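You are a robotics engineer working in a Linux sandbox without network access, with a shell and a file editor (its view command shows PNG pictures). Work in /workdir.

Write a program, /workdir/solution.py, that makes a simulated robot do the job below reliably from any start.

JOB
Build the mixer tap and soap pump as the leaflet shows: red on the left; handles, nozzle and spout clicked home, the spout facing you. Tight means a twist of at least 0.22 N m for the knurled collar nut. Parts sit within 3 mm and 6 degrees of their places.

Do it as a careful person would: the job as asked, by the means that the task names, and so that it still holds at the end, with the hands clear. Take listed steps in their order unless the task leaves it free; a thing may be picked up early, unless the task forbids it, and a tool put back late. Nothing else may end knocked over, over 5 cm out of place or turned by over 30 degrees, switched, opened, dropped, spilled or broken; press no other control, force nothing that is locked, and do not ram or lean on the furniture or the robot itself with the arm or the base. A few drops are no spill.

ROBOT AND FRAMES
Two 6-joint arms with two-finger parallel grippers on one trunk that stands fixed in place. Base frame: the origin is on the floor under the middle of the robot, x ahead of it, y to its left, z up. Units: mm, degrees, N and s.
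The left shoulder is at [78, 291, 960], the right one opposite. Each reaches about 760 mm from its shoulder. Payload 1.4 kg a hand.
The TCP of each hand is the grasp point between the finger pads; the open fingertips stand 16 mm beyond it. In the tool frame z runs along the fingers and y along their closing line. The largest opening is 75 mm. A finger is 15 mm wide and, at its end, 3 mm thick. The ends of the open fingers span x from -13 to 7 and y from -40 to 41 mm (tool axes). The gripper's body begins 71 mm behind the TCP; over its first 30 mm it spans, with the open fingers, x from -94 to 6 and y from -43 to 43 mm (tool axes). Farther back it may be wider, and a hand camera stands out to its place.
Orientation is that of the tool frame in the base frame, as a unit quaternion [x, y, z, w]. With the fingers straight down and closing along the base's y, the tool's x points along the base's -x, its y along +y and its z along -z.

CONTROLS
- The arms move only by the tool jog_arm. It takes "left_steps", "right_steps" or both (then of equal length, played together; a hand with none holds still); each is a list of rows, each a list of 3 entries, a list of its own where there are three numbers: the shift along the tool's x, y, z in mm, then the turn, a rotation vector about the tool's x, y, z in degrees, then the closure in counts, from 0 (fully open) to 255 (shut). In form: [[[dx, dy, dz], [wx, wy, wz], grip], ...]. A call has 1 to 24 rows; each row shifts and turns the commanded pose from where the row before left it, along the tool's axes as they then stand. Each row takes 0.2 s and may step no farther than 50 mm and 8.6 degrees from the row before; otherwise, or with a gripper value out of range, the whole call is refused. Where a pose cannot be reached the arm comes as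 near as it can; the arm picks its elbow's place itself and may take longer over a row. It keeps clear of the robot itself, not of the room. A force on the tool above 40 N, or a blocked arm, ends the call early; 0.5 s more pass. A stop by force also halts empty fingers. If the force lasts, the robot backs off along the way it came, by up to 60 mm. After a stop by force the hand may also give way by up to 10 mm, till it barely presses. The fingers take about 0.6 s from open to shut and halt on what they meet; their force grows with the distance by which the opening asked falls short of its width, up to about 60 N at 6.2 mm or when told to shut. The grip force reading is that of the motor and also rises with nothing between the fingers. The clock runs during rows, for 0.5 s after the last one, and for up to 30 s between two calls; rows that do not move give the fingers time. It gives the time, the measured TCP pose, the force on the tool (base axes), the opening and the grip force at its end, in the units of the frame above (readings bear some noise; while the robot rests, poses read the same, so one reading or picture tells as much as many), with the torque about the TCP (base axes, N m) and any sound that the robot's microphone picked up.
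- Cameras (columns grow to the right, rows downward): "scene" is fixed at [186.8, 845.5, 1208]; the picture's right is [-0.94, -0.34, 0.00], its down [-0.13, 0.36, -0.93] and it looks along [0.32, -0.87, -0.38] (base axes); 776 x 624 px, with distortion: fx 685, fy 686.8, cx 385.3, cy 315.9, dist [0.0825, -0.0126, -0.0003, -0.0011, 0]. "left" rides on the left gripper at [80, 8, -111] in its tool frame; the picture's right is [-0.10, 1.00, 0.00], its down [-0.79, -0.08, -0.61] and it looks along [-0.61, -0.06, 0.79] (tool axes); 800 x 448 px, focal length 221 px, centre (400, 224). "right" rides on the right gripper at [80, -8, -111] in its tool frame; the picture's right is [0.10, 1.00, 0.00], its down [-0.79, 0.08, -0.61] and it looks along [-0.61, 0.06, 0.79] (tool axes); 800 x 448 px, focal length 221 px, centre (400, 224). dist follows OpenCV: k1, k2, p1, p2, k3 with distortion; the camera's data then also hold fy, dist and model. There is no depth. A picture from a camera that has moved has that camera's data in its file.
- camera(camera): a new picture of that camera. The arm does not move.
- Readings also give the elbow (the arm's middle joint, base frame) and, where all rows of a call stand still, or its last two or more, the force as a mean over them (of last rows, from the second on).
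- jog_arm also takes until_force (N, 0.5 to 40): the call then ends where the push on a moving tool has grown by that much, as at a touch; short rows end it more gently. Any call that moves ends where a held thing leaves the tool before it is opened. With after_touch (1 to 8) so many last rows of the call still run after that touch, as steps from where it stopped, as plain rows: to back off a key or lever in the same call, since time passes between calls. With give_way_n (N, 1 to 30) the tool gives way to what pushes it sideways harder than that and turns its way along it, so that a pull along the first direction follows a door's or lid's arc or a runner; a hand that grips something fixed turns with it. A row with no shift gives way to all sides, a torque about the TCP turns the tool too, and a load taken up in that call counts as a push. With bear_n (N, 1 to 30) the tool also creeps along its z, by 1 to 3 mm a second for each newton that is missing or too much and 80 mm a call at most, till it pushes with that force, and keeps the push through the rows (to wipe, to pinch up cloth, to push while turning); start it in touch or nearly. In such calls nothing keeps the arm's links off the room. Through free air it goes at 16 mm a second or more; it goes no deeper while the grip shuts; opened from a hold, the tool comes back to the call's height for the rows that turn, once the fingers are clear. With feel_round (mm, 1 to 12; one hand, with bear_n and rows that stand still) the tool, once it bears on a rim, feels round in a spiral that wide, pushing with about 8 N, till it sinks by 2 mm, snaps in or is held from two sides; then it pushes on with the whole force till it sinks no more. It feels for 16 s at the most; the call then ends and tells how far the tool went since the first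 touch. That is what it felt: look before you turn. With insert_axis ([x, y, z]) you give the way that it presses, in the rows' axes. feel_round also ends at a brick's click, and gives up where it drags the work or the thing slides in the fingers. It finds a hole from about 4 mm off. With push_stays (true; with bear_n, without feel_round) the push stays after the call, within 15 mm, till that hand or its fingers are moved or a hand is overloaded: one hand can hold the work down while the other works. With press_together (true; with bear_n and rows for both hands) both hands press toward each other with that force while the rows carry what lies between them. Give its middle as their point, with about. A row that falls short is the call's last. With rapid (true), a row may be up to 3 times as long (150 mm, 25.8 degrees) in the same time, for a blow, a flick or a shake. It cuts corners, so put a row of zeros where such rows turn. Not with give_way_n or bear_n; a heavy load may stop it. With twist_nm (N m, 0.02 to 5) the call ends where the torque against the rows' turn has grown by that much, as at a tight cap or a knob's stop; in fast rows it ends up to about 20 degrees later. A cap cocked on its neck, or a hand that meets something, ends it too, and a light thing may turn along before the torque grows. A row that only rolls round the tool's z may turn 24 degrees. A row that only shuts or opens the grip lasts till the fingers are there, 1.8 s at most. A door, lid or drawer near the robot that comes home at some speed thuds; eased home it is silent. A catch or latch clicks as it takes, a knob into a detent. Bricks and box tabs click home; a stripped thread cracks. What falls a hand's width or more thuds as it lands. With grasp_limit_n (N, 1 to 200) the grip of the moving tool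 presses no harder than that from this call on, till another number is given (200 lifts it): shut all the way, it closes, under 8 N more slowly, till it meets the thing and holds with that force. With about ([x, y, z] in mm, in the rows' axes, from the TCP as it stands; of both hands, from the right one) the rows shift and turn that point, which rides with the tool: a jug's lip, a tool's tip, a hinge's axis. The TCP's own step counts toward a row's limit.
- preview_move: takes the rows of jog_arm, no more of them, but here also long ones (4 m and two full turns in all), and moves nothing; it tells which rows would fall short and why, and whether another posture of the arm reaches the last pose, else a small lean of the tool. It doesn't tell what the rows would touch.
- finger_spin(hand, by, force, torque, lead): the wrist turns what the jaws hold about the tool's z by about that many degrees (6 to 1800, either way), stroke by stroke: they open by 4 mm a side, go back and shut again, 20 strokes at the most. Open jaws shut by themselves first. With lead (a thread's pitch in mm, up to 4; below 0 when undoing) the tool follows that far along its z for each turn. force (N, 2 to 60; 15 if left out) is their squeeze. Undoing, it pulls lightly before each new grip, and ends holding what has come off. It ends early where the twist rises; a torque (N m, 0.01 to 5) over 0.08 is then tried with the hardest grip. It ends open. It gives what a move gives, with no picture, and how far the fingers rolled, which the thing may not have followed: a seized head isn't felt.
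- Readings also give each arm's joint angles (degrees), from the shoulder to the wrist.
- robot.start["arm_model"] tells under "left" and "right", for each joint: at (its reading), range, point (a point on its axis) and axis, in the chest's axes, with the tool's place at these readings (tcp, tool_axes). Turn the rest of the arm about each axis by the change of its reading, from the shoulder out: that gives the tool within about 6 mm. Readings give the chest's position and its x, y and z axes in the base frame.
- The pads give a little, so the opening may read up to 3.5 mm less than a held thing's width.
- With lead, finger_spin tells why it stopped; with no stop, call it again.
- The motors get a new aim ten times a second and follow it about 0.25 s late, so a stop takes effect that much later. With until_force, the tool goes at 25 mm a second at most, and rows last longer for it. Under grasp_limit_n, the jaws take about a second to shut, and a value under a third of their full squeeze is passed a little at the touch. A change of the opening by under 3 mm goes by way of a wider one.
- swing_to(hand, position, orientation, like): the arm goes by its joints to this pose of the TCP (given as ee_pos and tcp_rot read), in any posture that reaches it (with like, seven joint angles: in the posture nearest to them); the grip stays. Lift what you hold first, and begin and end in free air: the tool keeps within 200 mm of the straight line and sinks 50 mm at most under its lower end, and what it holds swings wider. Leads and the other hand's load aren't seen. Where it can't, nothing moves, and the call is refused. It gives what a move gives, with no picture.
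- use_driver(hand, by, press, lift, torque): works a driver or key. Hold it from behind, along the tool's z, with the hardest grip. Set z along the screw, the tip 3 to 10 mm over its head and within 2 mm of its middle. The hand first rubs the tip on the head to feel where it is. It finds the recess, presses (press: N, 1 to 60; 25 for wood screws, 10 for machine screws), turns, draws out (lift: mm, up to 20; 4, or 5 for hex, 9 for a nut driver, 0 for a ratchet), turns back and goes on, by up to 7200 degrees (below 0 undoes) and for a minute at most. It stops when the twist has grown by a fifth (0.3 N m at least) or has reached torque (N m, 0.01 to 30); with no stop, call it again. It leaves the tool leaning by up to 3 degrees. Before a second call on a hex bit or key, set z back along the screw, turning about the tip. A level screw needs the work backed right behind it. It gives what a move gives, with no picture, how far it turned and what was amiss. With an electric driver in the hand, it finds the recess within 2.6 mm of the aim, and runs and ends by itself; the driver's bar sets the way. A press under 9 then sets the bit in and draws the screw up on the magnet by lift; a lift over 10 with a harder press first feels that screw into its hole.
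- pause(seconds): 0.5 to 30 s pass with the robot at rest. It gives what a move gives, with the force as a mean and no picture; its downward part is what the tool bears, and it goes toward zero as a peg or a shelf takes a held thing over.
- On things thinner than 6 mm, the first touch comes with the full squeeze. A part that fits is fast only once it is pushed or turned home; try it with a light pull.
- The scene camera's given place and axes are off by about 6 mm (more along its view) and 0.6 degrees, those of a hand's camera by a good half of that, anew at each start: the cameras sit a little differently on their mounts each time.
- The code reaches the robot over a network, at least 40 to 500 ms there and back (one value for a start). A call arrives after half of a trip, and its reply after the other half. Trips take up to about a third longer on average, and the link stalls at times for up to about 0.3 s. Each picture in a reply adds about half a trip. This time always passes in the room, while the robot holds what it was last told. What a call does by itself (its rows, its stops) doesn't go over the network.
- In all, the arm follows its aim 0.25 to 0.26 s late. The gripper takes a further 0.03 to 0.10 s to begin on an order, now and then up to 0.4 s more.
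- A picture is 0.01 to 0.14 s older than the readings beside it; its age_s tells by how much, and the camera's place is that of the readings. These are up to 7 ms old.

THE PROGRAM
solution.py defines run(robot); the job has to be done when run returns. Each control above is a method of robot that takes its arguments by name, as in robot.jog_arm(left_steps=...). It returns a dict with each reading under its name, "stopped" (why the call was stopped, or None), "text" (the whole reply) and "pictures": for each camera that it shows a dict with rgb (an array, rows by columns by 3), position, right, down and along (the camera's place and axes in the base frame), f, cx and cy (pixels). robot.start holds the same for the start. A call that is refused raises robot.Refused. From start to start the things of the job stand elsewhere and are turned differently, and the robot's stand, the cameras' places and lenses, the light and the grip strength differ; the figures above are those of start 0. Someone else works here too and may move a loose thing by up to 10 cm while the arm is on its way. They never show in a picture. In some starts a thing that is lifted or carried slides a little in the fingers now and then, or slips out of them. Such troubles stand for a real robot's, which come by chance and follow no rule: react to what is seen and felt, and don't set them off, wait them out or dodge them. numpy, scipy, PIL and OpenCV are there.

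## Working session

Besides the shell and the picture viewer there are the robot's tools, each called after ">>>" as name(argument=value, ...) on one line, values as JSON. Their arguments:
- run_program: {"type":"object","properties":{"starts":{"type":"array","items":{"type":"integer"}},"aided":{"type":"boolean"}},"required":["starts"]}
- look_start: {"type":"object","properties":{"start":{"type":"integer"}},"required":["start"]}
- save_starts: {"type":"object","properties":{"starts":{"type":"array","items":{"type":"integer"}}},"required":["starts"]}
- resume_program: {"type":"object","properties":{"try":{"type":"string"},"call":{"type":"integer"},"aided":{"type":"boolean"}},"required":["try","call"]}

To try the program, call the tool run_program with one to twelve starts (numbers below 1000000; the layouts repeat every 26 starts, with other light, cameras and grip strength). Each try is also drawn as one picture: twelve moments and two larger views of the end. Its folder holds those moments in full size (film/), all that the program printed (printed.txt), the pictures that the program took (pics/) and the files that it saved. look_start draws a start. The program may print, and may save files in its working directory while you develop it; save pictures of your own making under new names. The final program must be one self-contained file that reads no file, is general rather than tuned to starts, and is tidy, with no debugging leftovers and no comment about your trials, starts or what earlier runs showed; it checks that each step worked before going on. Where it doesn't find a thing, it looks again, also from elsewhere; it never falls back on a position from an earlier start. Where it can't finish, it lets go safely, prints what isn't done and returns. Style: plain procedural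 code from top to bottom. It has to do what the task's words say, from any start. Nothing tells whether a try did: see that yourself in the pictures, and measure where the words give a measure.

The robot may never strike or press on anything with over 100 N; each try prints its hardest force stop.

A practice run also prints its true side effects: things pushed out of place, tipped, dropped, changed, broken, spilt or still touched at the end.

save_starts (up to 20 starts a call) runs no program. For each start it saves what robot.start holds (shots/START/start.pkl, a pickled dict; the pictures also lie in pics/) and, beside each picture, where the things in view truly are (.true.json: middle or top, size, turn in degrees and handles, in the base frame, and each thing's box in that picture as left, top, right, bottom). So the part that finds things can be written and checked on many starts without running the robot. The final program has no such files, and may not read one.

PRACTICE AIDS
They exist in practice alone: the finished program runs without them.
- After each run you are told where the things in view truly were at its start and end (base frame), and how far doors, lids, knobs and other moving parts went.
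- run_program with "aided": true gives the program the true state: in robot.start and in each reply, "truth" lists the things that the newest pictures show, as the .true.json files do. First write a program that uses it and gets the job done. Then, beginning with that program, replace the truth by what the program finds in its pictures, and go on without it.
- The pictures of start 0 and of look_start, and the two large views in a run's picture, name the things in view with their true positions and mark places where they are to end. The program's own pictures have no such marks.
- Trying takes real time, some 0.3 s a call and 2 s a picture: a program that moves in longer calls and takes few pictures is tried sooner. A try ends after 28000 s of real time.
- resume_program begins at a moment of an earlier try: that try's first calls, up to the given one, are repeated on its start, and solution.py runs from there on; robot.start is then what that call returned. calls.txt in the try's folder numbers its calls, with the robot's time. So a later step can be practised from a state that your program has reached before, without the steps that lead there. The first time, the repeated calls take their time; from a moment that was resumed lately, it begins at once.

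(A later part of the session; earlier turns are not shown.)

View /tmp/s71.png

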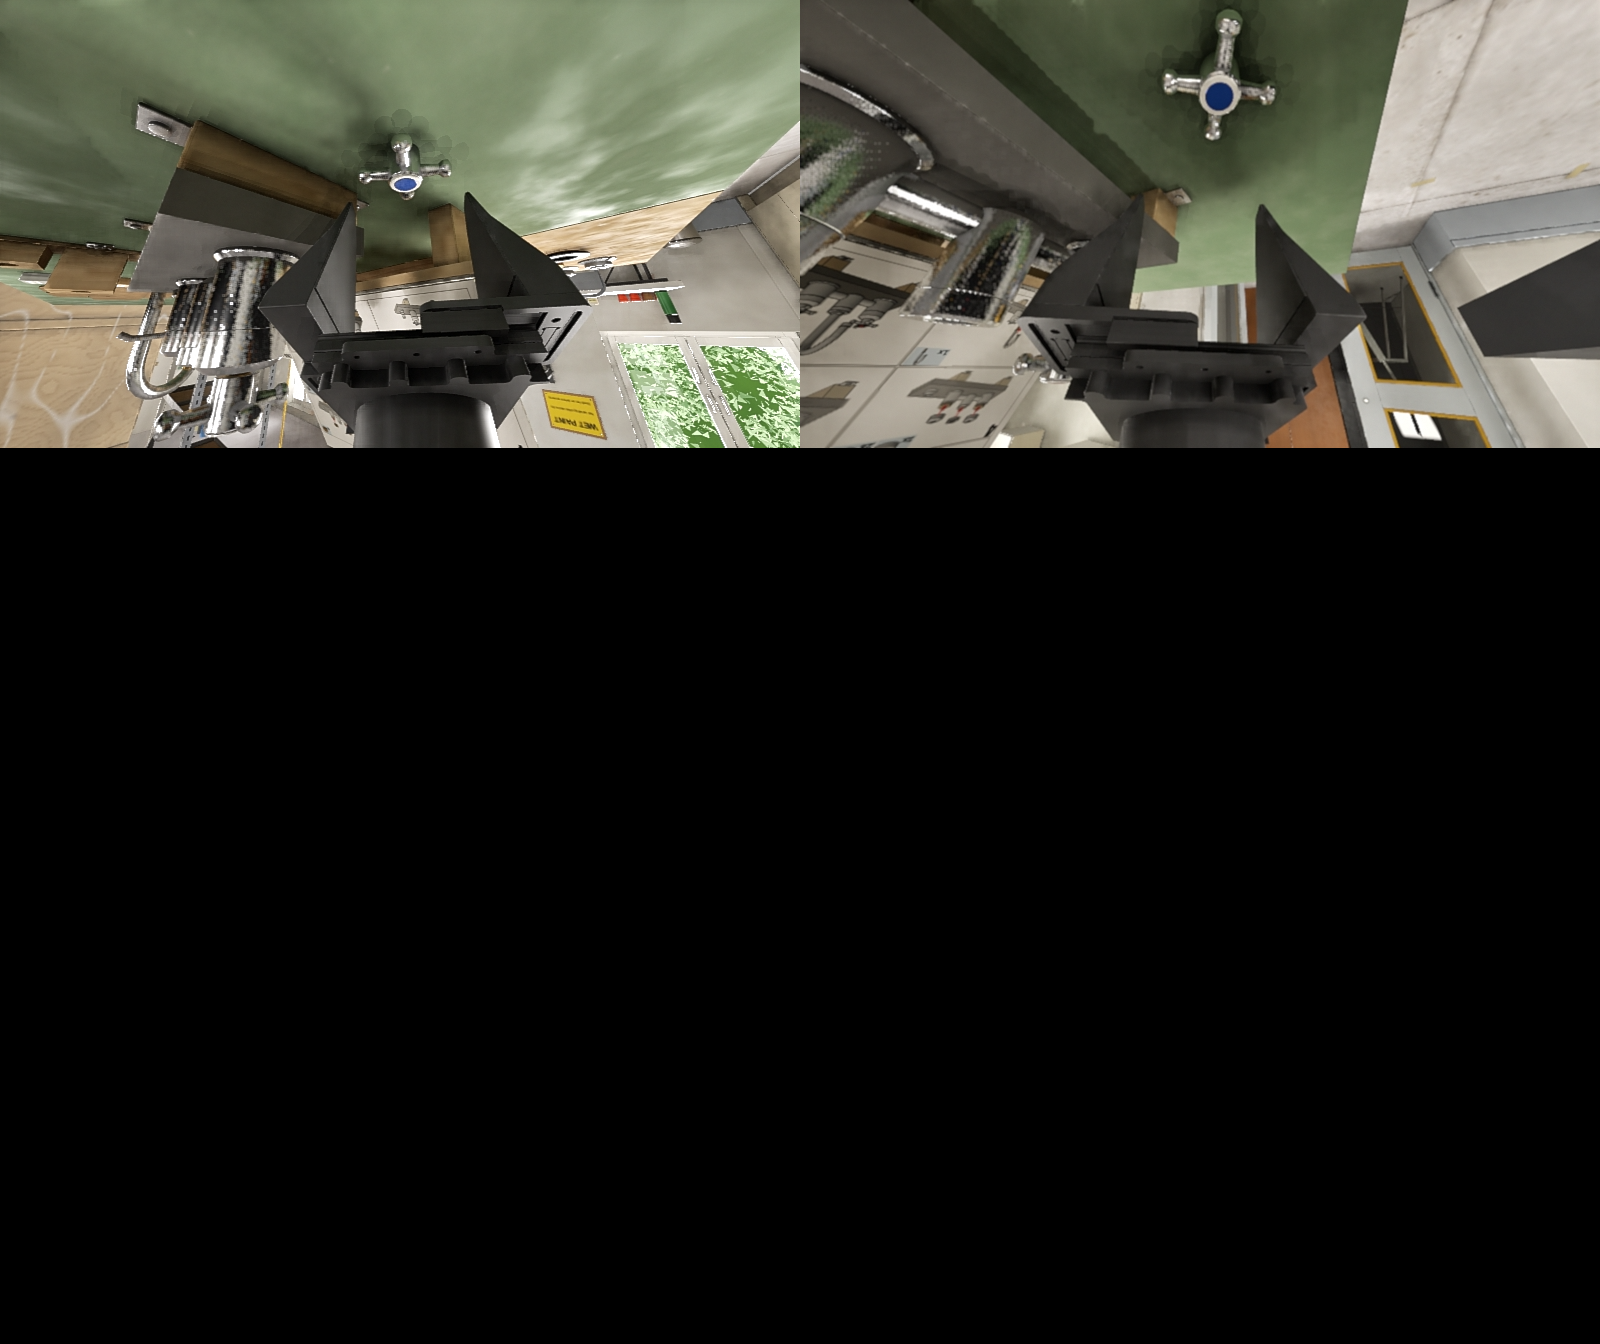

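```bash
cd /workdir/runs/032_start71; ls; cat /workdir/dev/src/dbg.py | head -70; ls /workdir/dev/*.py; cat /workdir/dev/mock.py | head -150
```

```text
calls.txt
film
film.png
log.txt
mark_bearings.pkl
mark_blue_cartridge.pkl
mark_blue_handle.pkl
mark_left_collar_nut.pkl
mark_left_shroud.pkl
mark_red_cartridge.pkl
mark_red_handle.pkl
mark_right_collar_nut.pkl
mark_right_shroud.pkl
mark_soap_nozzle.pkl
mark_soap_pump.pkl
mark_soap_pump_flange.pkl
mark_spout_bush.pkl
mark_trim_ring.pkl
pics
printed.txt
solution.py
state.pkl


RESUME = ''  #D
ONLY = ()  #D
def note(hand, options):  #D
    r = STATE['reply']; STATE['calls'] = STATE.get('calls', 0) + 1  #D
    STATE.setdefault('log', []).append(dict({k: v for k, v in r.items() if k != 'pictures'}, hand=hand, options=options, true=tool(hand), command=STATE[hand]['command'], call=STATE['calls']))  #D
    T = tool(hand); extra = [l for l in r['text'].split('\n') if not l.startswith(('time_s', 'left_', 'right_', 'chest', 'truth', 'left joints', 'right joints'))]  #D
    say(' ', STATE['calls'], hand[0], r['time_s'], T[:3, 3].round(1), 'h%.0f t%.1f' % (heading_of(T[:3, 1]) - 90, np.degrees(np.arccos(-T[2, 2]))), 'lag', gap(STATE[hand]['command'], read_pose(r, hand))[3:].round(1), 'F', r.get(hand + '_mean force', r[hand + '_force']), 'M', r[hand + '_moment'], 'w', r[hand + '_gripper_width'], r[hand + '_finger_force'], options or '', r['stopped'] or '', ' | '.join(extra)[:300])  #D
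def keep(view, picture):  #D
    STATE['calls'] = STATE.get('calls', 0) + 1; view['call'] = STATE['calls']  #D
    STATE.setdefault('views', []).append(dict(call=STATE['calls'], tag=STATE.get('tag'), hand=view['hand'], joints=view['joints'], width=opening(view['hand']), camera=view['camera'], picture=dict(picture, rgb=None)))  #D
def dump(name='state.pkl'):  #D
    pickle.dump({k: v for k, v in STATE.items() if k not in ('robot', 'grips') and (name == 'state.pkl' or k not in ('views', 'log'))} | {'reply': {k: v for k, v in STATE['reply'].items() if k != 'pictures'}, 'start_truth': STATE['robot'].start.get('truth')}, open(name, 'wb'))  #D
def say(*a, **k):  #D
    if 'robot' in STATE and hasattr(STATE['robot'], 'jog_arm'):  #D
        with open('log.txt', 'a') as f: print(*a, **k, file=f)  #D
    else: print(*a, **k)  #D
def resume(robot, path):  #D
    STATE.clear(); STATE.update(pickle.load(open(path, 'rb'))); STATE.update(robot=robot, views=[], log=[], grips={}); STATE.setdefault('shaken', []); [p.update(KINDS[p['kind']]) for p in STATE['loose'] + STATE['built']]; STATE['reply'] = robot.start  #D
def mark(name):  #D
def tell(name='handle'):  #D
    for t in STATE['reply'].get('truth', []):  #D
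        if name in t['name'] and 'centre' in t: say('      TRUTH', t['name'], np.array(t['centre']) - [540, 15, 795], 'tilt', t.get('tilt'), 'yaw', t.get('yaw'))  #D
/workdir/dev/base0.py
/workdir/dev/build.py
/workdir/dev/c1.py
/workdir/dev/dims.py
/workdir/dev/dims2.py
/workdir/dev/dims3.py
/workdir/dev/e1.py
/workdir/dev/e2_.py
/workdir/dev/ed.py
/workdir/dev/ef.py
/workdir/dev/f1.py
/workdir/dev/f2.py
/workdir/dev/f3.py
/workdir/dev/geo.py
/workdir/dev/k1.py
/workdir/dev/kin.py
/workdir/dev/l1.py
/workdir/dev/lay.py
/workdir/dev/lib.py
/workdir/dev/main.py
/workdir/dev/main_024.py
/workdir/dev/main_025.py
/workdir/dev/main_026.py
/workdir/dev/main_027.py
/workdir/dev/main_028.py
/workdir/dev/main_032.py
/workdir/dev/mock.py
/workdir/dev/mont.py
/workdir/dev/n1.py
/workdir/dev/n2.py
/workdir/dev/n3.py
/workdir/dev/n4.py
/workdir/dev/n5.py
/workdir/dev/n6.py
/workdir/dev/old_handle.py
/workdir/dev/p1.py
/workdir/dev/p2.py
/workdir/dev/p3.py
/workdir/dev/p4.py
/workdir/dev/q1.py
/workdir/dev/q10.py
/workdir/dev/q11.py
/workdir/dev/q2.py
/workdir/dev/q3.py
/workdir/dev/q4.py
/workdir/dev/q5.py
/workdir/dev/q6.py
/workdir/dev/q7.py
/workdir/dev/q8.py
/workdir/dev/q9.py
/workdir/dev/r1.py
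/workdir/dev/s1.py
/workdir/dev/s2.py
/workdir/dev/sim0.py
/workdir/dev/solution.py
/workdir/dev/st.py
/workdir/dev/t1.py
/workdir/dev/t1_.py
/workdir/dev/t2.py
/workdir/dev/t3.py
/workdir/dev/t4.py
/workdir/dev/t5.py
/workdir/dev/t6.py
/workdir/dev/t7.py
/workdir/dev/t8.py
/workdir/dev/t9.py
/workdir/dev/tr.py
/workdir/dev/v1.py
/workdir/dev/v2.py
/workdir/dev/v3.py
/workdir/dev/v4.py
/workdir/dev/v5.py
/workdir/dev/vw.py
/workdir/dev/w1.py
/workdir/dev/w10.py
/workdir/dev/w11.py
/workdir/dev/w12.py
/workdir/dev/w13.py
/workdir/dev/w14.py
/workdir/dev/w15.py
/workdir/dev/w16.py
/workdir/dev/w2.py
/workdir/dev/w3.py
/workdir/dev/w4.py
/workdir/dev/w4b.py
/workdir/dev/w5.py
/workdir/dev/w6.py
/workdir/dev/w7.py
/workdir/dev/w8.py
/workdir/dev/w9.py
/workdir/dev/x1.py
/workdir/dev/x2.py
/workdir/dev/x3.py
/workdir/dev/x4.py
/workdir/dev/x5.py
/workdir/dev/x6.py
/workdir/dev/x7.py
/workdir/dev/x8.py
/workdir/dev/x9.py
/workdir/dev/xl.py
/workdir/dev/xlib.py
/workdir/dev/zoom.py
"""Offline mock: perfect robot and perfect vision; checks planning, clearances and run time."""
import sys,time,pickle,importlib.util,os,io,contextlib,traceback
import numpy as np
from lay import layout
spec=importlib.util.spec_from_file_location('sol','/workdir/dev/solution.py'); M=importlib.util.module_from_spec(spec); spec.loader.exec_module(M)
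globals().update({k:v for k,v in vars(M).items() if not k.startswith('__')})
REF=pickle.load(open('/workdir/runs/023_start7/state.pkl','rb'))
BLUE={5:(99,108,-45),8:(86,49,24),4:(62,176,23),6:(76,212,35),11:(94,180,47)}
class Refused(Exception): pass
class Robot:
    Refused=Refused
    def __init__(s,n):
        s.start=pickle.load(open(f'/workdir/shots/{n}/start.pkl','rb')); s.t=0; s.cmd={h:read_pose(s.start,h) for h in SIDE}; s.w={h:75. for h in SIDE}; s.thing={h:None for h in SIDE}; s.worst=[]; s.calls=0; s.cpu=time.process_time(); s.longest=0
    def reply(s):
        r=dict(stopped=None,text='',time_s=round(s.t,1))
        for h in SIDE:
            T=s.cmd[h]; q=inverse(inv(STATE[h]['stand'])@T); A=turn(Z*q[0])
            r.update({h+'_ee_pos':T[:3,3],h+'_tcp_rot':Rotation.from_matrix(T[:3,:3]).as_quat(),h+'_force':[0,0,0],h+'_moment':[0,0,0],h+'_gripper_width':s.w[h],h+'_finger_force':0,
              h+'_elbow':apply(STATE[h]['stand'],A@(X*20+turn(Y*q[1])@Z*264))})
        return r
    def jog_arm(s,left_steps=None,right_steps=None,**o):
        h='left' if left_steps else 'right'; rows=left_steps or right_steps; assert 1<=len(rows)<=24
        dt=time.process_time()-s.cpu; s.longest=max(s.longest,dt); s.t+=min(30,dt); poses=[]
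        for d,w,g in rows:
            assert np.linalg.norm(d)<=50 and np.linalg.norm(w)<=8.6 and 0<=g<=255
            s.cmd[h]=s.cmd[h]@nudge(np.r_[w,d]); poses.append(as_true(h,s.cmd[h]))
        s.w[h]=max(75*(1-g/255),(s.thing[h] or 0)-1.5)
        if g<255: s.thing[h]=None if STATE[h]['load'] is None and not s.keep else s.thing[h]
        s.t+=0.2*len(rows)+0.5+0.3; s.calls+=1
        STATE['reply']=s.reply()
        P=np.array(poses); q=joints_for(h,P)
        if not reachable(h,P,24).all(): s.worst.append((STATE.get('tag'),'REACH',s.who(),q[np.argmin(reachable(h,P,24))].round()))
        room=joined(TABLE_TOP,things(s.skip),arm_shape(OTHER[h]))
        c=clearance(h,poses,s.w[h],room)
        if c<1.5: s.worst.append((STATE.get('tag'),'CLEAR',s.who(),round(c,1)))
        if s.skip is not None and s.skip['kind']=='spout' and s.w[h]>25:
            c=clearance(h,poses,s.w[h],body_of(s.skip,s.last if s.who()=='release' else None))
            if c<5: s.worst.append((STATE.get('tag'),'SELF',s.who(),round(c,1)))
        if STATE[h]['load'] is not None: s.last=as_true(h,s.cmd[h])@STATE[h]['load']['held']
        if STATE[h]['load'] is not None and s.who() in('travel',):
            c=distances(apply_each(P,load_points(h)).reshape(-1,3),room).min()
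            if c<3: s.worst.append((STATE.get('tag'),'LOAD',s.who(),round(c,1)))
        s.cpu=time.process_time()
        return STATE['reply']
    keep=False; skip=None
    def who(s):
        return [f.name for f in traceback.extract_stack() if f.filename.endswith('solution.py') and f.name not in('jog','move','settle')][-1]
def world(n):
    L=layout(n); O=np.array([540,15,795.]); out=[]
    for k,t in L.items():
        if k[0]=='soap pump flange': O[1]=t['centre'][1]+290
    for k,t in L.items():
        kind=k[0].split()[-1]
        if kind not in KINDS or KINDS[kind]['berth']: continue
        c=np.array(t['centre'])-O; c[2]=TABLE; yaw=t['yaw']-90
        if kind=='nozzle': c=c-turn(Z*yaw)@X*21.5
        out.append(dict(new_part(kind,pose(c,turn(Z*yaw))),tint={'red':.3,'blue':-.3}.get(k[0].split()[0],0)))
    R=pose((-100,-290,TABLE)); out.append(new_part('rack',R))
    for k in('flange','pump','spout'): out.append(dict(new_part(k,R@pose(KINDS[k]['berth'],turn(Z*float(os.environ.get('YAW',[t['yaw']-90 for kk,t in L.items() if kk[0]=='swivel spout'][0])))@KINDS[k]['lean'])),in_hole=True))
    if not any(p['kind']=='handle' and p['tint']<0 for p in out):
        x,y,a=BLUE.get(n,(60,190,10)); out.append(dict(new_part('handle',pose((x,y,TABLE),turn(Z*a))),tint=-.3))
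    if sum(p['kind']=='shroud' for p in out)<2: out.append(new_part('shroud',pose((-180,60,TABLE))))
    return out
LOG=[]; CUR=[]
class Late(list):
    def __iter__(s): return iter(s[int(os.environ.get('SKIP',0)):])
def install(n,tumble=None,seed=0):
    R=Robot(n); rng=np.random.default_rng(seed+n); pending=[]
    def say(*a,**k): LOG.append(' '.join(map(str,a)))
    M.say=say; M.note=M.keep=M.mark=lambda *a,**k:None; M.dump=lambda *a:None
    def bearings():
        for h in SIDE:
            STATE[h].update({k:REF[h][k] for k in('errors','mount','foot')})
            if n in(11,12): STATE[h]['foot']=shifted(STATE[h]['foot'],Y*100)
            STATE[h]['command']=R.cmd[h]=STATE[h]['stand']@forward(joints_for(h,home(h)))
        STATE['reply']=R.reply(); STATE['loose']=world(n); R.t=150
        for _ in range(int(os.environ.get('SKIP',0))):
            st=M.STEPS.pop(0); p=M.preferred(st); forget(p,0); STATE['built'].append(dict(p,pose=st['seat']))
        for p in STATE['loose']:
            if tumble and p['kind']!='rack' and tumble(p):
                for _ in range(500):
                    rests=[a for a,_ in p['rests'] if a[2,2]<.999]
                    T=resting(p,turn(Z*rng.uniform(0,360))@rests[rng.integers(len(rests))],np.r_[rng.uniform(-215,60),rng.uniform(-380,300),TABLE])
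                    pts=np.vstack(clouds_at(p,T))
                    if distances(pts,things(p)).min()>8 and pts[:,0].min()>-245 and not hidden(pts,Z*1e5,things(p)).any(): break
                p.update(pose=T,in_hole=False)
    M.get_bearings=bearings
    def look(h): R.t+=.6; return dict(hand=h,camera=tool(h)@STATE[h]['mount'],mask=silhouette(STATE[h]['mount'],BODY,*finger_clouds(1,75),*finger_clouds(-1,75)))
    M.look=look
    def locate(view,part,span):
        h=view['hand']; m=middle_of(part); own=silhouette(STATE[h]['mount'],BODY,*finger_clouds(1,opening(h)),*finger_clouds(-1,opening(h)))
        pts=outline(body_of(part),view['camera'][:3,3],3)[0]; pts=pts[~hidden(pts,view['camera'][:3,3],body_of(part))]
        f=np.mean(~pixel(own,project(view['camera'],pts))&~hidden(pts,view['camera'][:3,3],things(part)))
        if f<.4: R.worst.append((STATE['tag'],'SIGHT',span,round(f,2)))
        return part['pose']
    M.locate=locate
    def search(kinds,views=(),tumbled=True,seat=None):
        for p in pending[:]: STATE['loose'].append(p); pending.remove(p); R.t+=15
        return []
    M.search=search; M.look_at=look_at; M.sight_tap=lambda *a:True; M.in_hole=lambda v,k,P:(1,dict(pose=CUR[0]['pose'])); _st=M.straighten; M.straighten=lambda p:(CUR.insert(0,p),_st(p))
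    _grasp,_set,_tight,_lower,_rel,_app=M.grasp,M.set_down,M.tighten,M.lower,M.release,M.approach
    def approach(h,part,*a): R.skip=part; _app(h,part,*a)
    _drag=M.push_out
    def drag(part):
        _drag(part)
        if not any(p is part for p in STATE['loose']): pending.append(dict(part,pose=shifted(part["pose"],unit((STATE["hint"]-middle_of(part))*[1,1,0])*35)))
    M.push_out=drag
    def grasp(h,part): R.thing[h]=part['hold']['width']; R.keep=True; _grasp(h,part); R.keep=False
    def set_down(h,part,place):
        _set(h,part,place)
        if place[2,2]<=.999:
            up=place[2,:3]; axes=max([a for a,_ in part['rests']],key=lambda a:a[2]@up if part['period']==360 else -abs(np.arccos(np.clip(a[2,2],-1,1))-np.arccos(np.clip(up[2],-1,1)))+(.6*(a[2,2]>.999) if part['kind']=='handle' else 0))
            best=min(range(0,360,3),key=lambda y:np.linalg.norm(gap(pose(axes=turn(Z*y)@axes),pose(axes=place[:3,:3]))[:3]) if part['period']==360 else -(turn(Z*y)@axes)[:,2]@place[:3,2])
            pending.append(dict(part,pose=resting(part,turn(Z*best)@axes,np.r_[apply(place,part['middle'])[:2],TABLE])))
    def tighten(seat):
        h='left' if seat[1]>0 else 'right'; R.thing[h]=42.4; R.keep=True; R.n=0
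        try: return _tight(seat)
        finally: R.keep=False; R.thing[h]=None
    def lower(h,depth,limit,step=6):
        if limit==3: depth=5
        left=_lower(h,depth,limit,step)
        if limit==20: STATE['sounds'].append('snap')
        return left
    M.approach,M.grasp,M.set_down,M.tighten,M.lower=approach,grasp,set_down,tighten,lower
    M.twist=lambda h,a:.6
    def measure_held(h,part,trust):
        R.t+=1.5; T=tool(h)@part['held']; o=OTHER[h]; cam=tool(o)@STATE[o]['mount']
        return T
    M.measure_held=measure_held; M.seen_at=lambda *a:(0,1)
    return R
if __name__=='__main__':
    mode=sys.argv[1]; verbose='v' in sys.argv
    for n in [int(a) for a in sys.argv[2:] if a!='v']:
        LOG.clear(); t0=time.process_time()
        R=install(n,None if mode=='plain' else (lambda p:p['kind'] in mode.split(',') or mode=='all' and p['kind'] not in('spout',)))
        out=io.StringIO()
        try:
            with contextlib.redirect_stdout(out): M.STEPS=Late(M.STEPS); M.run(R)
        except Exception: traceback.print_exc()
        print('=====',n,out.getvalue().strip(),'robot time',round(R.t),'calls',R.calls,'cpu',round(time.process_time()-t0),'longest',round(R.longest,1))
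        for l in LOG:
            if verbose or l.startswith(('STRAIGHTEN','MISHAP','FAILED','DRAG','   push','   way','   stroke')) or l.startswith('PLAN') and (' False ' in l or 'PLAN' in os.environ): print('  ',l)
        seen={}
        for w in R.worst: seen.setdefault(w[:3],[]).append(w[3])
        for k,v in seen.items(): print('   !',*k,len(v),v[0] if k[1]=='REACH' else min(v))
        sys.stdout.flush(); spec.loader.exec_module(M); globals().update({k:v for k,v in vars(M).items() if not k.startswith('__')})
```

```bash
cd /workdir/runs/032_start71; grep -n "camera" calls.txt | sed -n '1,1000p' | awk -F: '{print}' | tail -100 | head -14; ls pics | grep png | sort -n | awk -F_ '$1>=930' | head -30; grep -n -E "1806\.|1814\.|1845\.|1800\." calls.txt | cut -c1-120
```

```text
717:717 1453.1 s camera
719:719 1455.8 s camera
720:720 1456.0 s camera
722:722 1458.7 s camera
723:723 1459.0 s camera
736:736 1481.8 s camera
737:737 1482.1 s camera
741:741 1492.5 s camera
744:744 1497.0 s camera
760:760 1530.3 s camera
763:763 1534.7 s camera
773:773 1555.8 s camera
774:774 1556.0 s camera
776:776 1559.7 s camera
937_right.png
940_right.png
950_right.png
951_left.png
953_right.png
954_left.png
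961_right.png
962_left.png
966_right.png
969_right.png
979_right.png
980_left.png
982_right.png
983_left.png
996_right.png
1000_left.png
1003_left.png
1006_left.png
1009_left.png
1014_right.png
1018_left.png
1022_right.png
1026_right.png
1030_left.png
1033_left.png
1036_left.png
1039_left.png
1044_right.png
1048_left.png
1052_right.png
913:913 1800.7 s jog_arm
916:916 1806.8 s jog_arm
917:917 1806.9 s camera
919:919 1814.6 s jog_arm
920:920 1814.7 s camera
921:921 1814.9 s camera
932:932 1845.4 s jog_arm
933:933 1845.5 s camera
```

```bash
cd /workdir/runs/032_start71; python3 - <<'E'
from PIL import Image
fs=['950_right','951_left','953_right','954_left','966_right','969_right']
W=Image.new('RGB',(1600,448*3))
for i,f in enumerate(fs): W.paste(Image.open('pics/%s.png'%f).convert('RGB'),(800*(i%2),448*(i//2)))
W.save('/tmp/s71.png')
E
```

```text
(no output)
```

View /tmp/s71.png

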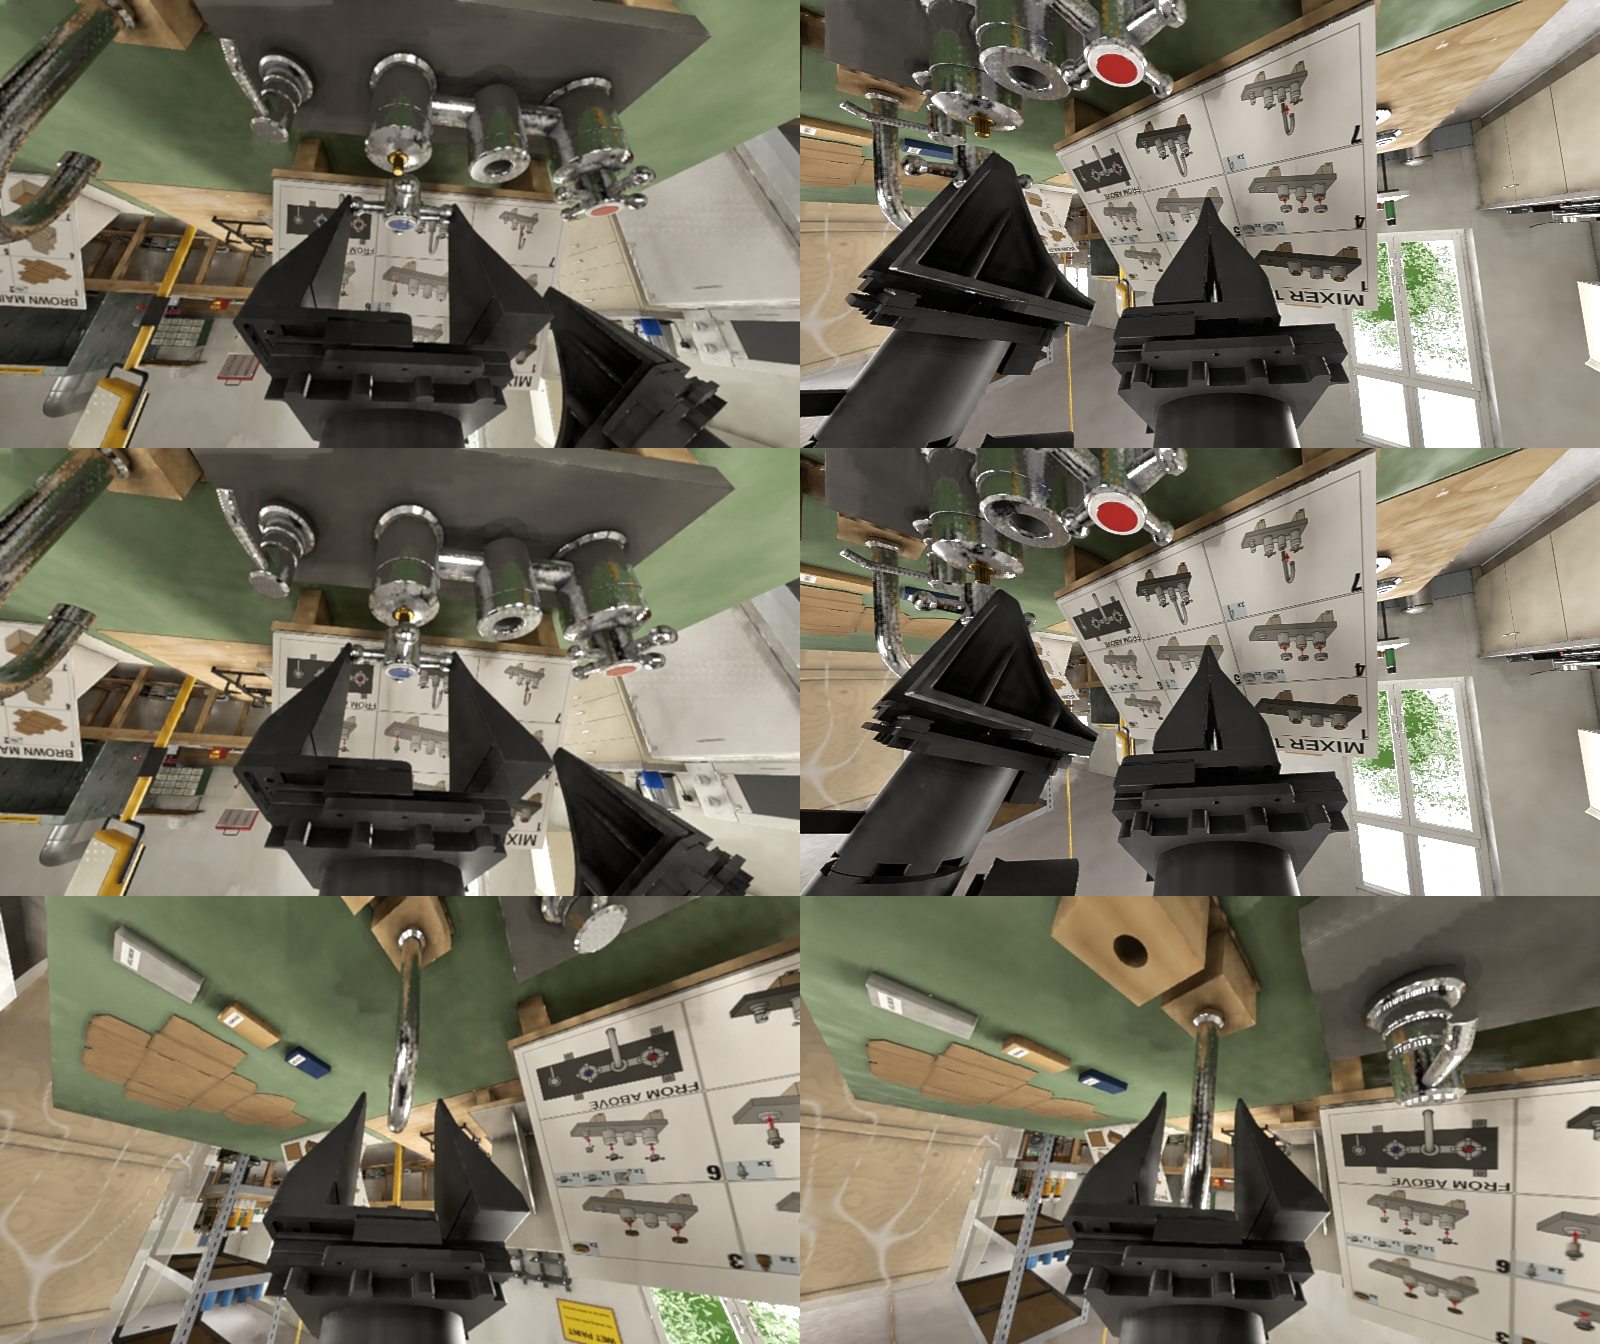

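```bash
cd /workdir/runs/032_start71; python3 - <<'E'
from PIL import Image
fs=['979_right','980_left','982_right','983_left','996_right','1000_left']
W=Image.new('RGB',(1600,448*3))
for i,f in enumerate(fs): W.paste(Image.open('pics/%s.png'%f).convert('RGB'),(800*(i%2),448*(i//2)))
W.save('/tmp/s71.png')
E
cat /workdir/dev/src/f_plan.py
```

```text
# ---------------------------------------------------------------- keeping clear

# The table, the deck's legs and the leaflet on its stand.
TABLE_TOP = box((-300, -900, -200), (700, 900, TABLE))
FURNITURE = joined(*[box((-60, y - 20, TABLE), (60, y + 20, -25)) for y in (96, -115)],
                   *[box((-82, y - 12, TABLE), (82, y + 12, TABLE + 5)) for y in (96, -115)],
                   *[box((151, y - 20, TABLE), (315, y + 20, 0)) for y in (149, -199)], box((139, -239, 0), (335, 189, 15)),
                   placed(box((0, -235, 0), (12, 185, 310)), pose((140, 0, 15), turn(Y * 31))))


def arm_shape(hand):
    """The room that a hand, its camera and its forearm take up now."""
    T, spread = tool(hand), opening(hand) / 2
    elbow = apply(STATE[hand]['foot'] @ inv(STATE[hand]['stand']), STATE['reply'][hand + '_elbow'])
    fingers, body, wrist, stalk, camera = apply(T, [[0, 0, 18], [-44, 0, -65], [-44, 0, -250], [0, 0, -125], [110, 0, -120]])
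    return joined(rod([fingers, body, wrist, elbow], [spread + 8, 68, 50, 50]), rod([stalk, camera], [20, 28]))


def things(without=None):
    return joined(FURNITURE, assembly(), *[body_of(part) for part in STATE['loose'] if part is not without])


def obstacles(hand):
    load = STATE[OTHER[hand]]['load']
    carried = [body_of(load, shifted(tool(OTHER[hand]) @ load['held'], Z * by)) for by in (0, -55) if load]
    shoulder = rod(apply(STATE[hand]['foot'], [Z * -150, Z * 60]), [58, 58])
    return joined(TABLE_TOP, things(), STATE['unknown'], shoulder, arm_shape(OTHER[hand]), *carried)


def hand_at(hand, poses, width, load=(), rough=False):
    """The hand, the points of its load and the wrist's motor as balls at each of these poses: middles and radii."""
    (balls, radii), wrist = hand_balls(hand, width, rough), apply_each(poses, TOOL[None] * [-1, 0, -1])
    motor = wrist + 65 * unit(np.cross(poses[:, :3, 2], spin(Z, outward(hand, wrist[:, 0])) @ Y))[:, None]
    return np.hstack([apply_each(poses, np.vstack([balls, *load])), motor]), np.r_[radii, np.zeros(len(load)), 48]


def clearances(hand, poses, width, room, load=(), rough=False):
    """How near the hand, and the points of its load, come to the shape at each of these poses."""
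    batches = (hand_at(hand, some, width, load, rough) for some in np.array_split(poses, len(poses) // 400 + 1))
    return np.concatenate([np.min(distances(points, room) - radii, 1) for points, radii in batches])


def clearance(*arguments):
    return clearances(*arguments).min()


CELL, MAP_CORNER, MAP_SIZE = 8.0, np.array([-560, -760, -104]), (116, 176, 72)
STRIDES = np.linalg.norm(grid(*[[-1, 0, 1]] * 3), axis=1).reshape(3, 3, 3)


def distance_map(s):
    """How far each cell of the room is from the shape, as far as that matters."""
    field = np.full(MAP_SIZE, 99, np.float32)
    for piece, cloud in pieces(s):
        low, high = np.clip((np.array([cloud.min(0) - 85, cloud.max(0) + 93]) - MAP_CORNER) // CELL, 0, MAP_SIZE)
        window = tuple(map(slice, low.astype(int), high.astype(int)))
        found = distances(MAP_CORNER + CELL * grid(*map(np.arange, low, high)), piece)
        field[window] = np.minimum(field[window], found.reshape(field[window].shape))
    return field


def cheapest_way(costs, first, last):
    """The cells on the cheapest way through a lattice of costs, or None."""
    to_go = np.full(costs.shape, np.inf)
    to_go[last] = 0
    for _ in range(sum(costs.shape) + 20):
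        to_go = np.minimum(to_go, costs + ndimage.grey_erosion(to_go, structure=-STRIDES, mode='nearest'))
    if to_go[first] == np.inf:
        return None
    way, to_go = [first], np.pad(to_go, 1, constant_values=np.inf)
    while way[-1] != last:
        around = to_go[tuple(slice(i, i + 3) for i in way[-1])] + np.where(STRIDES, STRIDES, np.inf)
        way.append(tuple(np.add(way[-1], np.unravel_index(around.argmin(), around.shape)) - 1))
    return tuple(np.transpose(way))


def travel(hand, goal, width=None):
    """Goes to a pose by a way that keeps the hand clear, and its load clear and low; and there opens to a width."""
    if np.linalg.norm(gap(commanded(hand), tool(hand))[3:]) > 4:
        STATE[hand]['command'] = read_pose(STATE['reply'], hand)
    start, chord = commanded(hand), goal[:3, 3] - commanded(hand)[:3, 3]
    first, last = joints_for(hand, start), joints_for(hand, goal)
    count = int(max(np.linalg.norm(chord) / 20, np.abs(last - first).max() / 6)) + 2
    line = np.array([true_pose(hand, joints) for joints in np.linspace(first, last, count)])
    line[:, :3, 3] = np.linspace(start[:3, 3], goal[:3, 3], count)
    aside = unit(np.cross(Z, chord)) if np.hypot(*chord[:2]) > 60 else spin(Z, outward(hand, goal[:3, 3])) @ X
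    offsets = grid(np.arange(-9, 10), np.arange(-10, 15)) @ [20 * aside, 20 * Z]
    poses = (pose(offsets) @ line[:, None]).reshape(-1, 4, 4)
    good = reachable(hand, poses, elbow=min(28, first[2] - 6))
    good[[235, -240]] = True
    load, field, top = load_points(hand), distance_map(obstacles(hand)), loose_top()
    spare, costs = np.zeros(len(poses)), np.full(len(poses), np.inf)
    for some in np.array_split(np.flatnonzero(good), good.sum() // 1000 + 1):
        points, radii = hand_at(hand, poses[some], opening(hand), load, rough=True)
        gaps = ndimage.map_coordinates(field, np.moveaxis(points - MAP_CORNER, 2, 0) / CELL, order=1, cval=99)
        spare[some], skim = (gaps - radii).min(1), (points[..., 2] - radii).min(1) - top
        costs[some] = (np.square(np.maximum(24 - spare[some], 0) / 4) + np.maximum(12 - skim, 0) / 3
                       + (np.maximum(skim, 0) / 60 if len(load) else 0))
    way = cheapest_way(costs.reshape(count, 19, 25), (0, 9, 10), (count - 1, 9, 10))
    spare = None if way is None else spare.reshape(count, 19, 25)[way]
    say('   travel', goal[:3, 3], None if way is None else (len(spare), spare[[0, -1]].round(), spare.min().round(), poses.reshape(count, 19, 25, 4, 4)[way][:, 2, 3].max().round()))  #D
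    if way is None or spare.min() < min(0, spare[0] - 3, spare[-1] - 3):
        move(hand, shifted(start, Z * 15 - 25 * start[:3, 2]), mm=10)
        raise Unfinished(f'the {hand} arm has no clear way')
    way = poses.reshape(count, 19, 25, 4, 4)[way]
    way[1:-1, :3, 3] = (way[:-2, :3, 3] + 2 * way[1:-1, :3, 3] + way[2:, :3, 3]) / 4
    move(hand, *(way[1:] if len(load) else [*way[1:-1:2], goal]), mm=48, degrees=8.3,
         grip=max(STATE[hand]['grip'], closure(75 if width is None else width)))
    if STATE['reply']['stopped'] or np.linalg.norm(gap(goal, commanded(hand))[3:]) > 15:
        if 'would meet' in STATE['reply']['text']:
            move(hand, shifted(commanded(hand), Z * 50), mm=15)
        raise Unfinished(f'the {hand} arm was stopped on its way')
    if np.linalg.norm(gap(goal, tool(hand))[3:]) > 22:
        say('   RESYNC', gap(goal, tool(hand)))  #D
        jog(hand, [], still=2)
        STATE[hand]['command'] = read_pose(STATE['reply'], hand)
        move(hand, goal, mm=15, still=1)
    if width is not None:
        jog(hand, [], grip=closure(width), still=2)


def thinned(points):
    return points[np.unique(np.round(points / 8), axis=0, return_index=True)[1]]


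def load_points(hand):
    """Points all over what a hand holds, in the tool's frame."""
    part = STATE[hand]['load']
    return () if part is None else thinned(np.vstack(clouds_at(part, part['held'])))


def loose_top():
    """The height that the parts on the table reach, wherever they may have been moved to."""
    clouds = [cloud for part in STATE['loose'] if not part['in_hole'] and part['kind'] != 'rack'
              for cloud in clouds_at(part, part['pose']) if part['pose'][2, 3] < TABLE + 30]
    return max([TABLE + 25] + [cloud[:, 2].max() for cloud in clouds])


def go_home(hand):
    if np.linalg.norm(gap(home(hand), commanded(hand))[3:]) > 10:
        travel(hand, home(hand))


def watch(hand, point, tips):
    """Brings a hand's camera to where it best sees how far a point is from the other hand, with the tips in sight."""
    mount, room = STATE[hand]['mount'], obstacles(hand)
    ahead = turn(Z * heading_of(tool(OTHER[hand])[:3, 1])) @ -Y
    own = silhouette(mount, BODY, *finger_clouds(1, 0), *finger_clouds(-1, 0))
    landmarks = np.vstack([grid([-60, 60], np.linspace(-215, 125, 6), [0]), grid([-22, 22], [-75, 0, 75], [0, 30, 60])])
    options = []
    for around, far, climb, aside, tilt in grid(np.arange(37.5, 101, 12.5), [130, 160, 195, 235, 290, 350], [18, 28, 38],
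                                                [0, 20, 35, 48], [20, 35, 50]):
        heading = heading_of(ahead) - SIDE[hand] * around
        eye = point - turn(Z * heading) @ turn(Y * climb) @ X * far
        axes = aim(heading + SIDE[hand] * aside, tilt)
        T = pose(eye - axes @ mount[:3, 3], axes)
        uv = project(T @ mount, [point, point + ahead, point + Z * 30, point - Z * 30])
        seen = np.mean(~pixel(own, project(T @ mount, landmarks)))
        if np.all(np.abs(uv - MIDDLE) < MIDDLE - 45) and seen > 0.25:
            sharpness = abs(np.linalg.det([uv[1] - uv[0], unit(uv[2] - uv[0])]))
            whole = np.mean(~pixel(own, project(T @ mount, tips)))
            options.append((sharpness * (1 - climb / 120) * min(seen, 0.6) * (0.02 + whole ** 4), T))
    around = point + np.outer([-25, 0, 25], ahead)
    for screen, elbow, spare in ((placed(arm_shape(OTHER[hand]), pose(Z * 3)), 36, 30), (shape(), 30, 22)):
        for score, T in sorted(options, key=lambda option: -option[0]):
            if (reachable(hand, T, elbow) and not pixel(own, project(T @ mount, around)).any()
                    and not hidden(around, (T @ mount)[:3, 3], joined(assembly(), screen)).any()
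                    and clearance(hand, [T], 0, room) > spare):
                say('   watch', round(score, 2), (T @ mount)[:3, 3], elbow)  #D
                return travel(hand, T, 0)
    raise Unfinished(f'the {hand} camera cannot get a side view')
```

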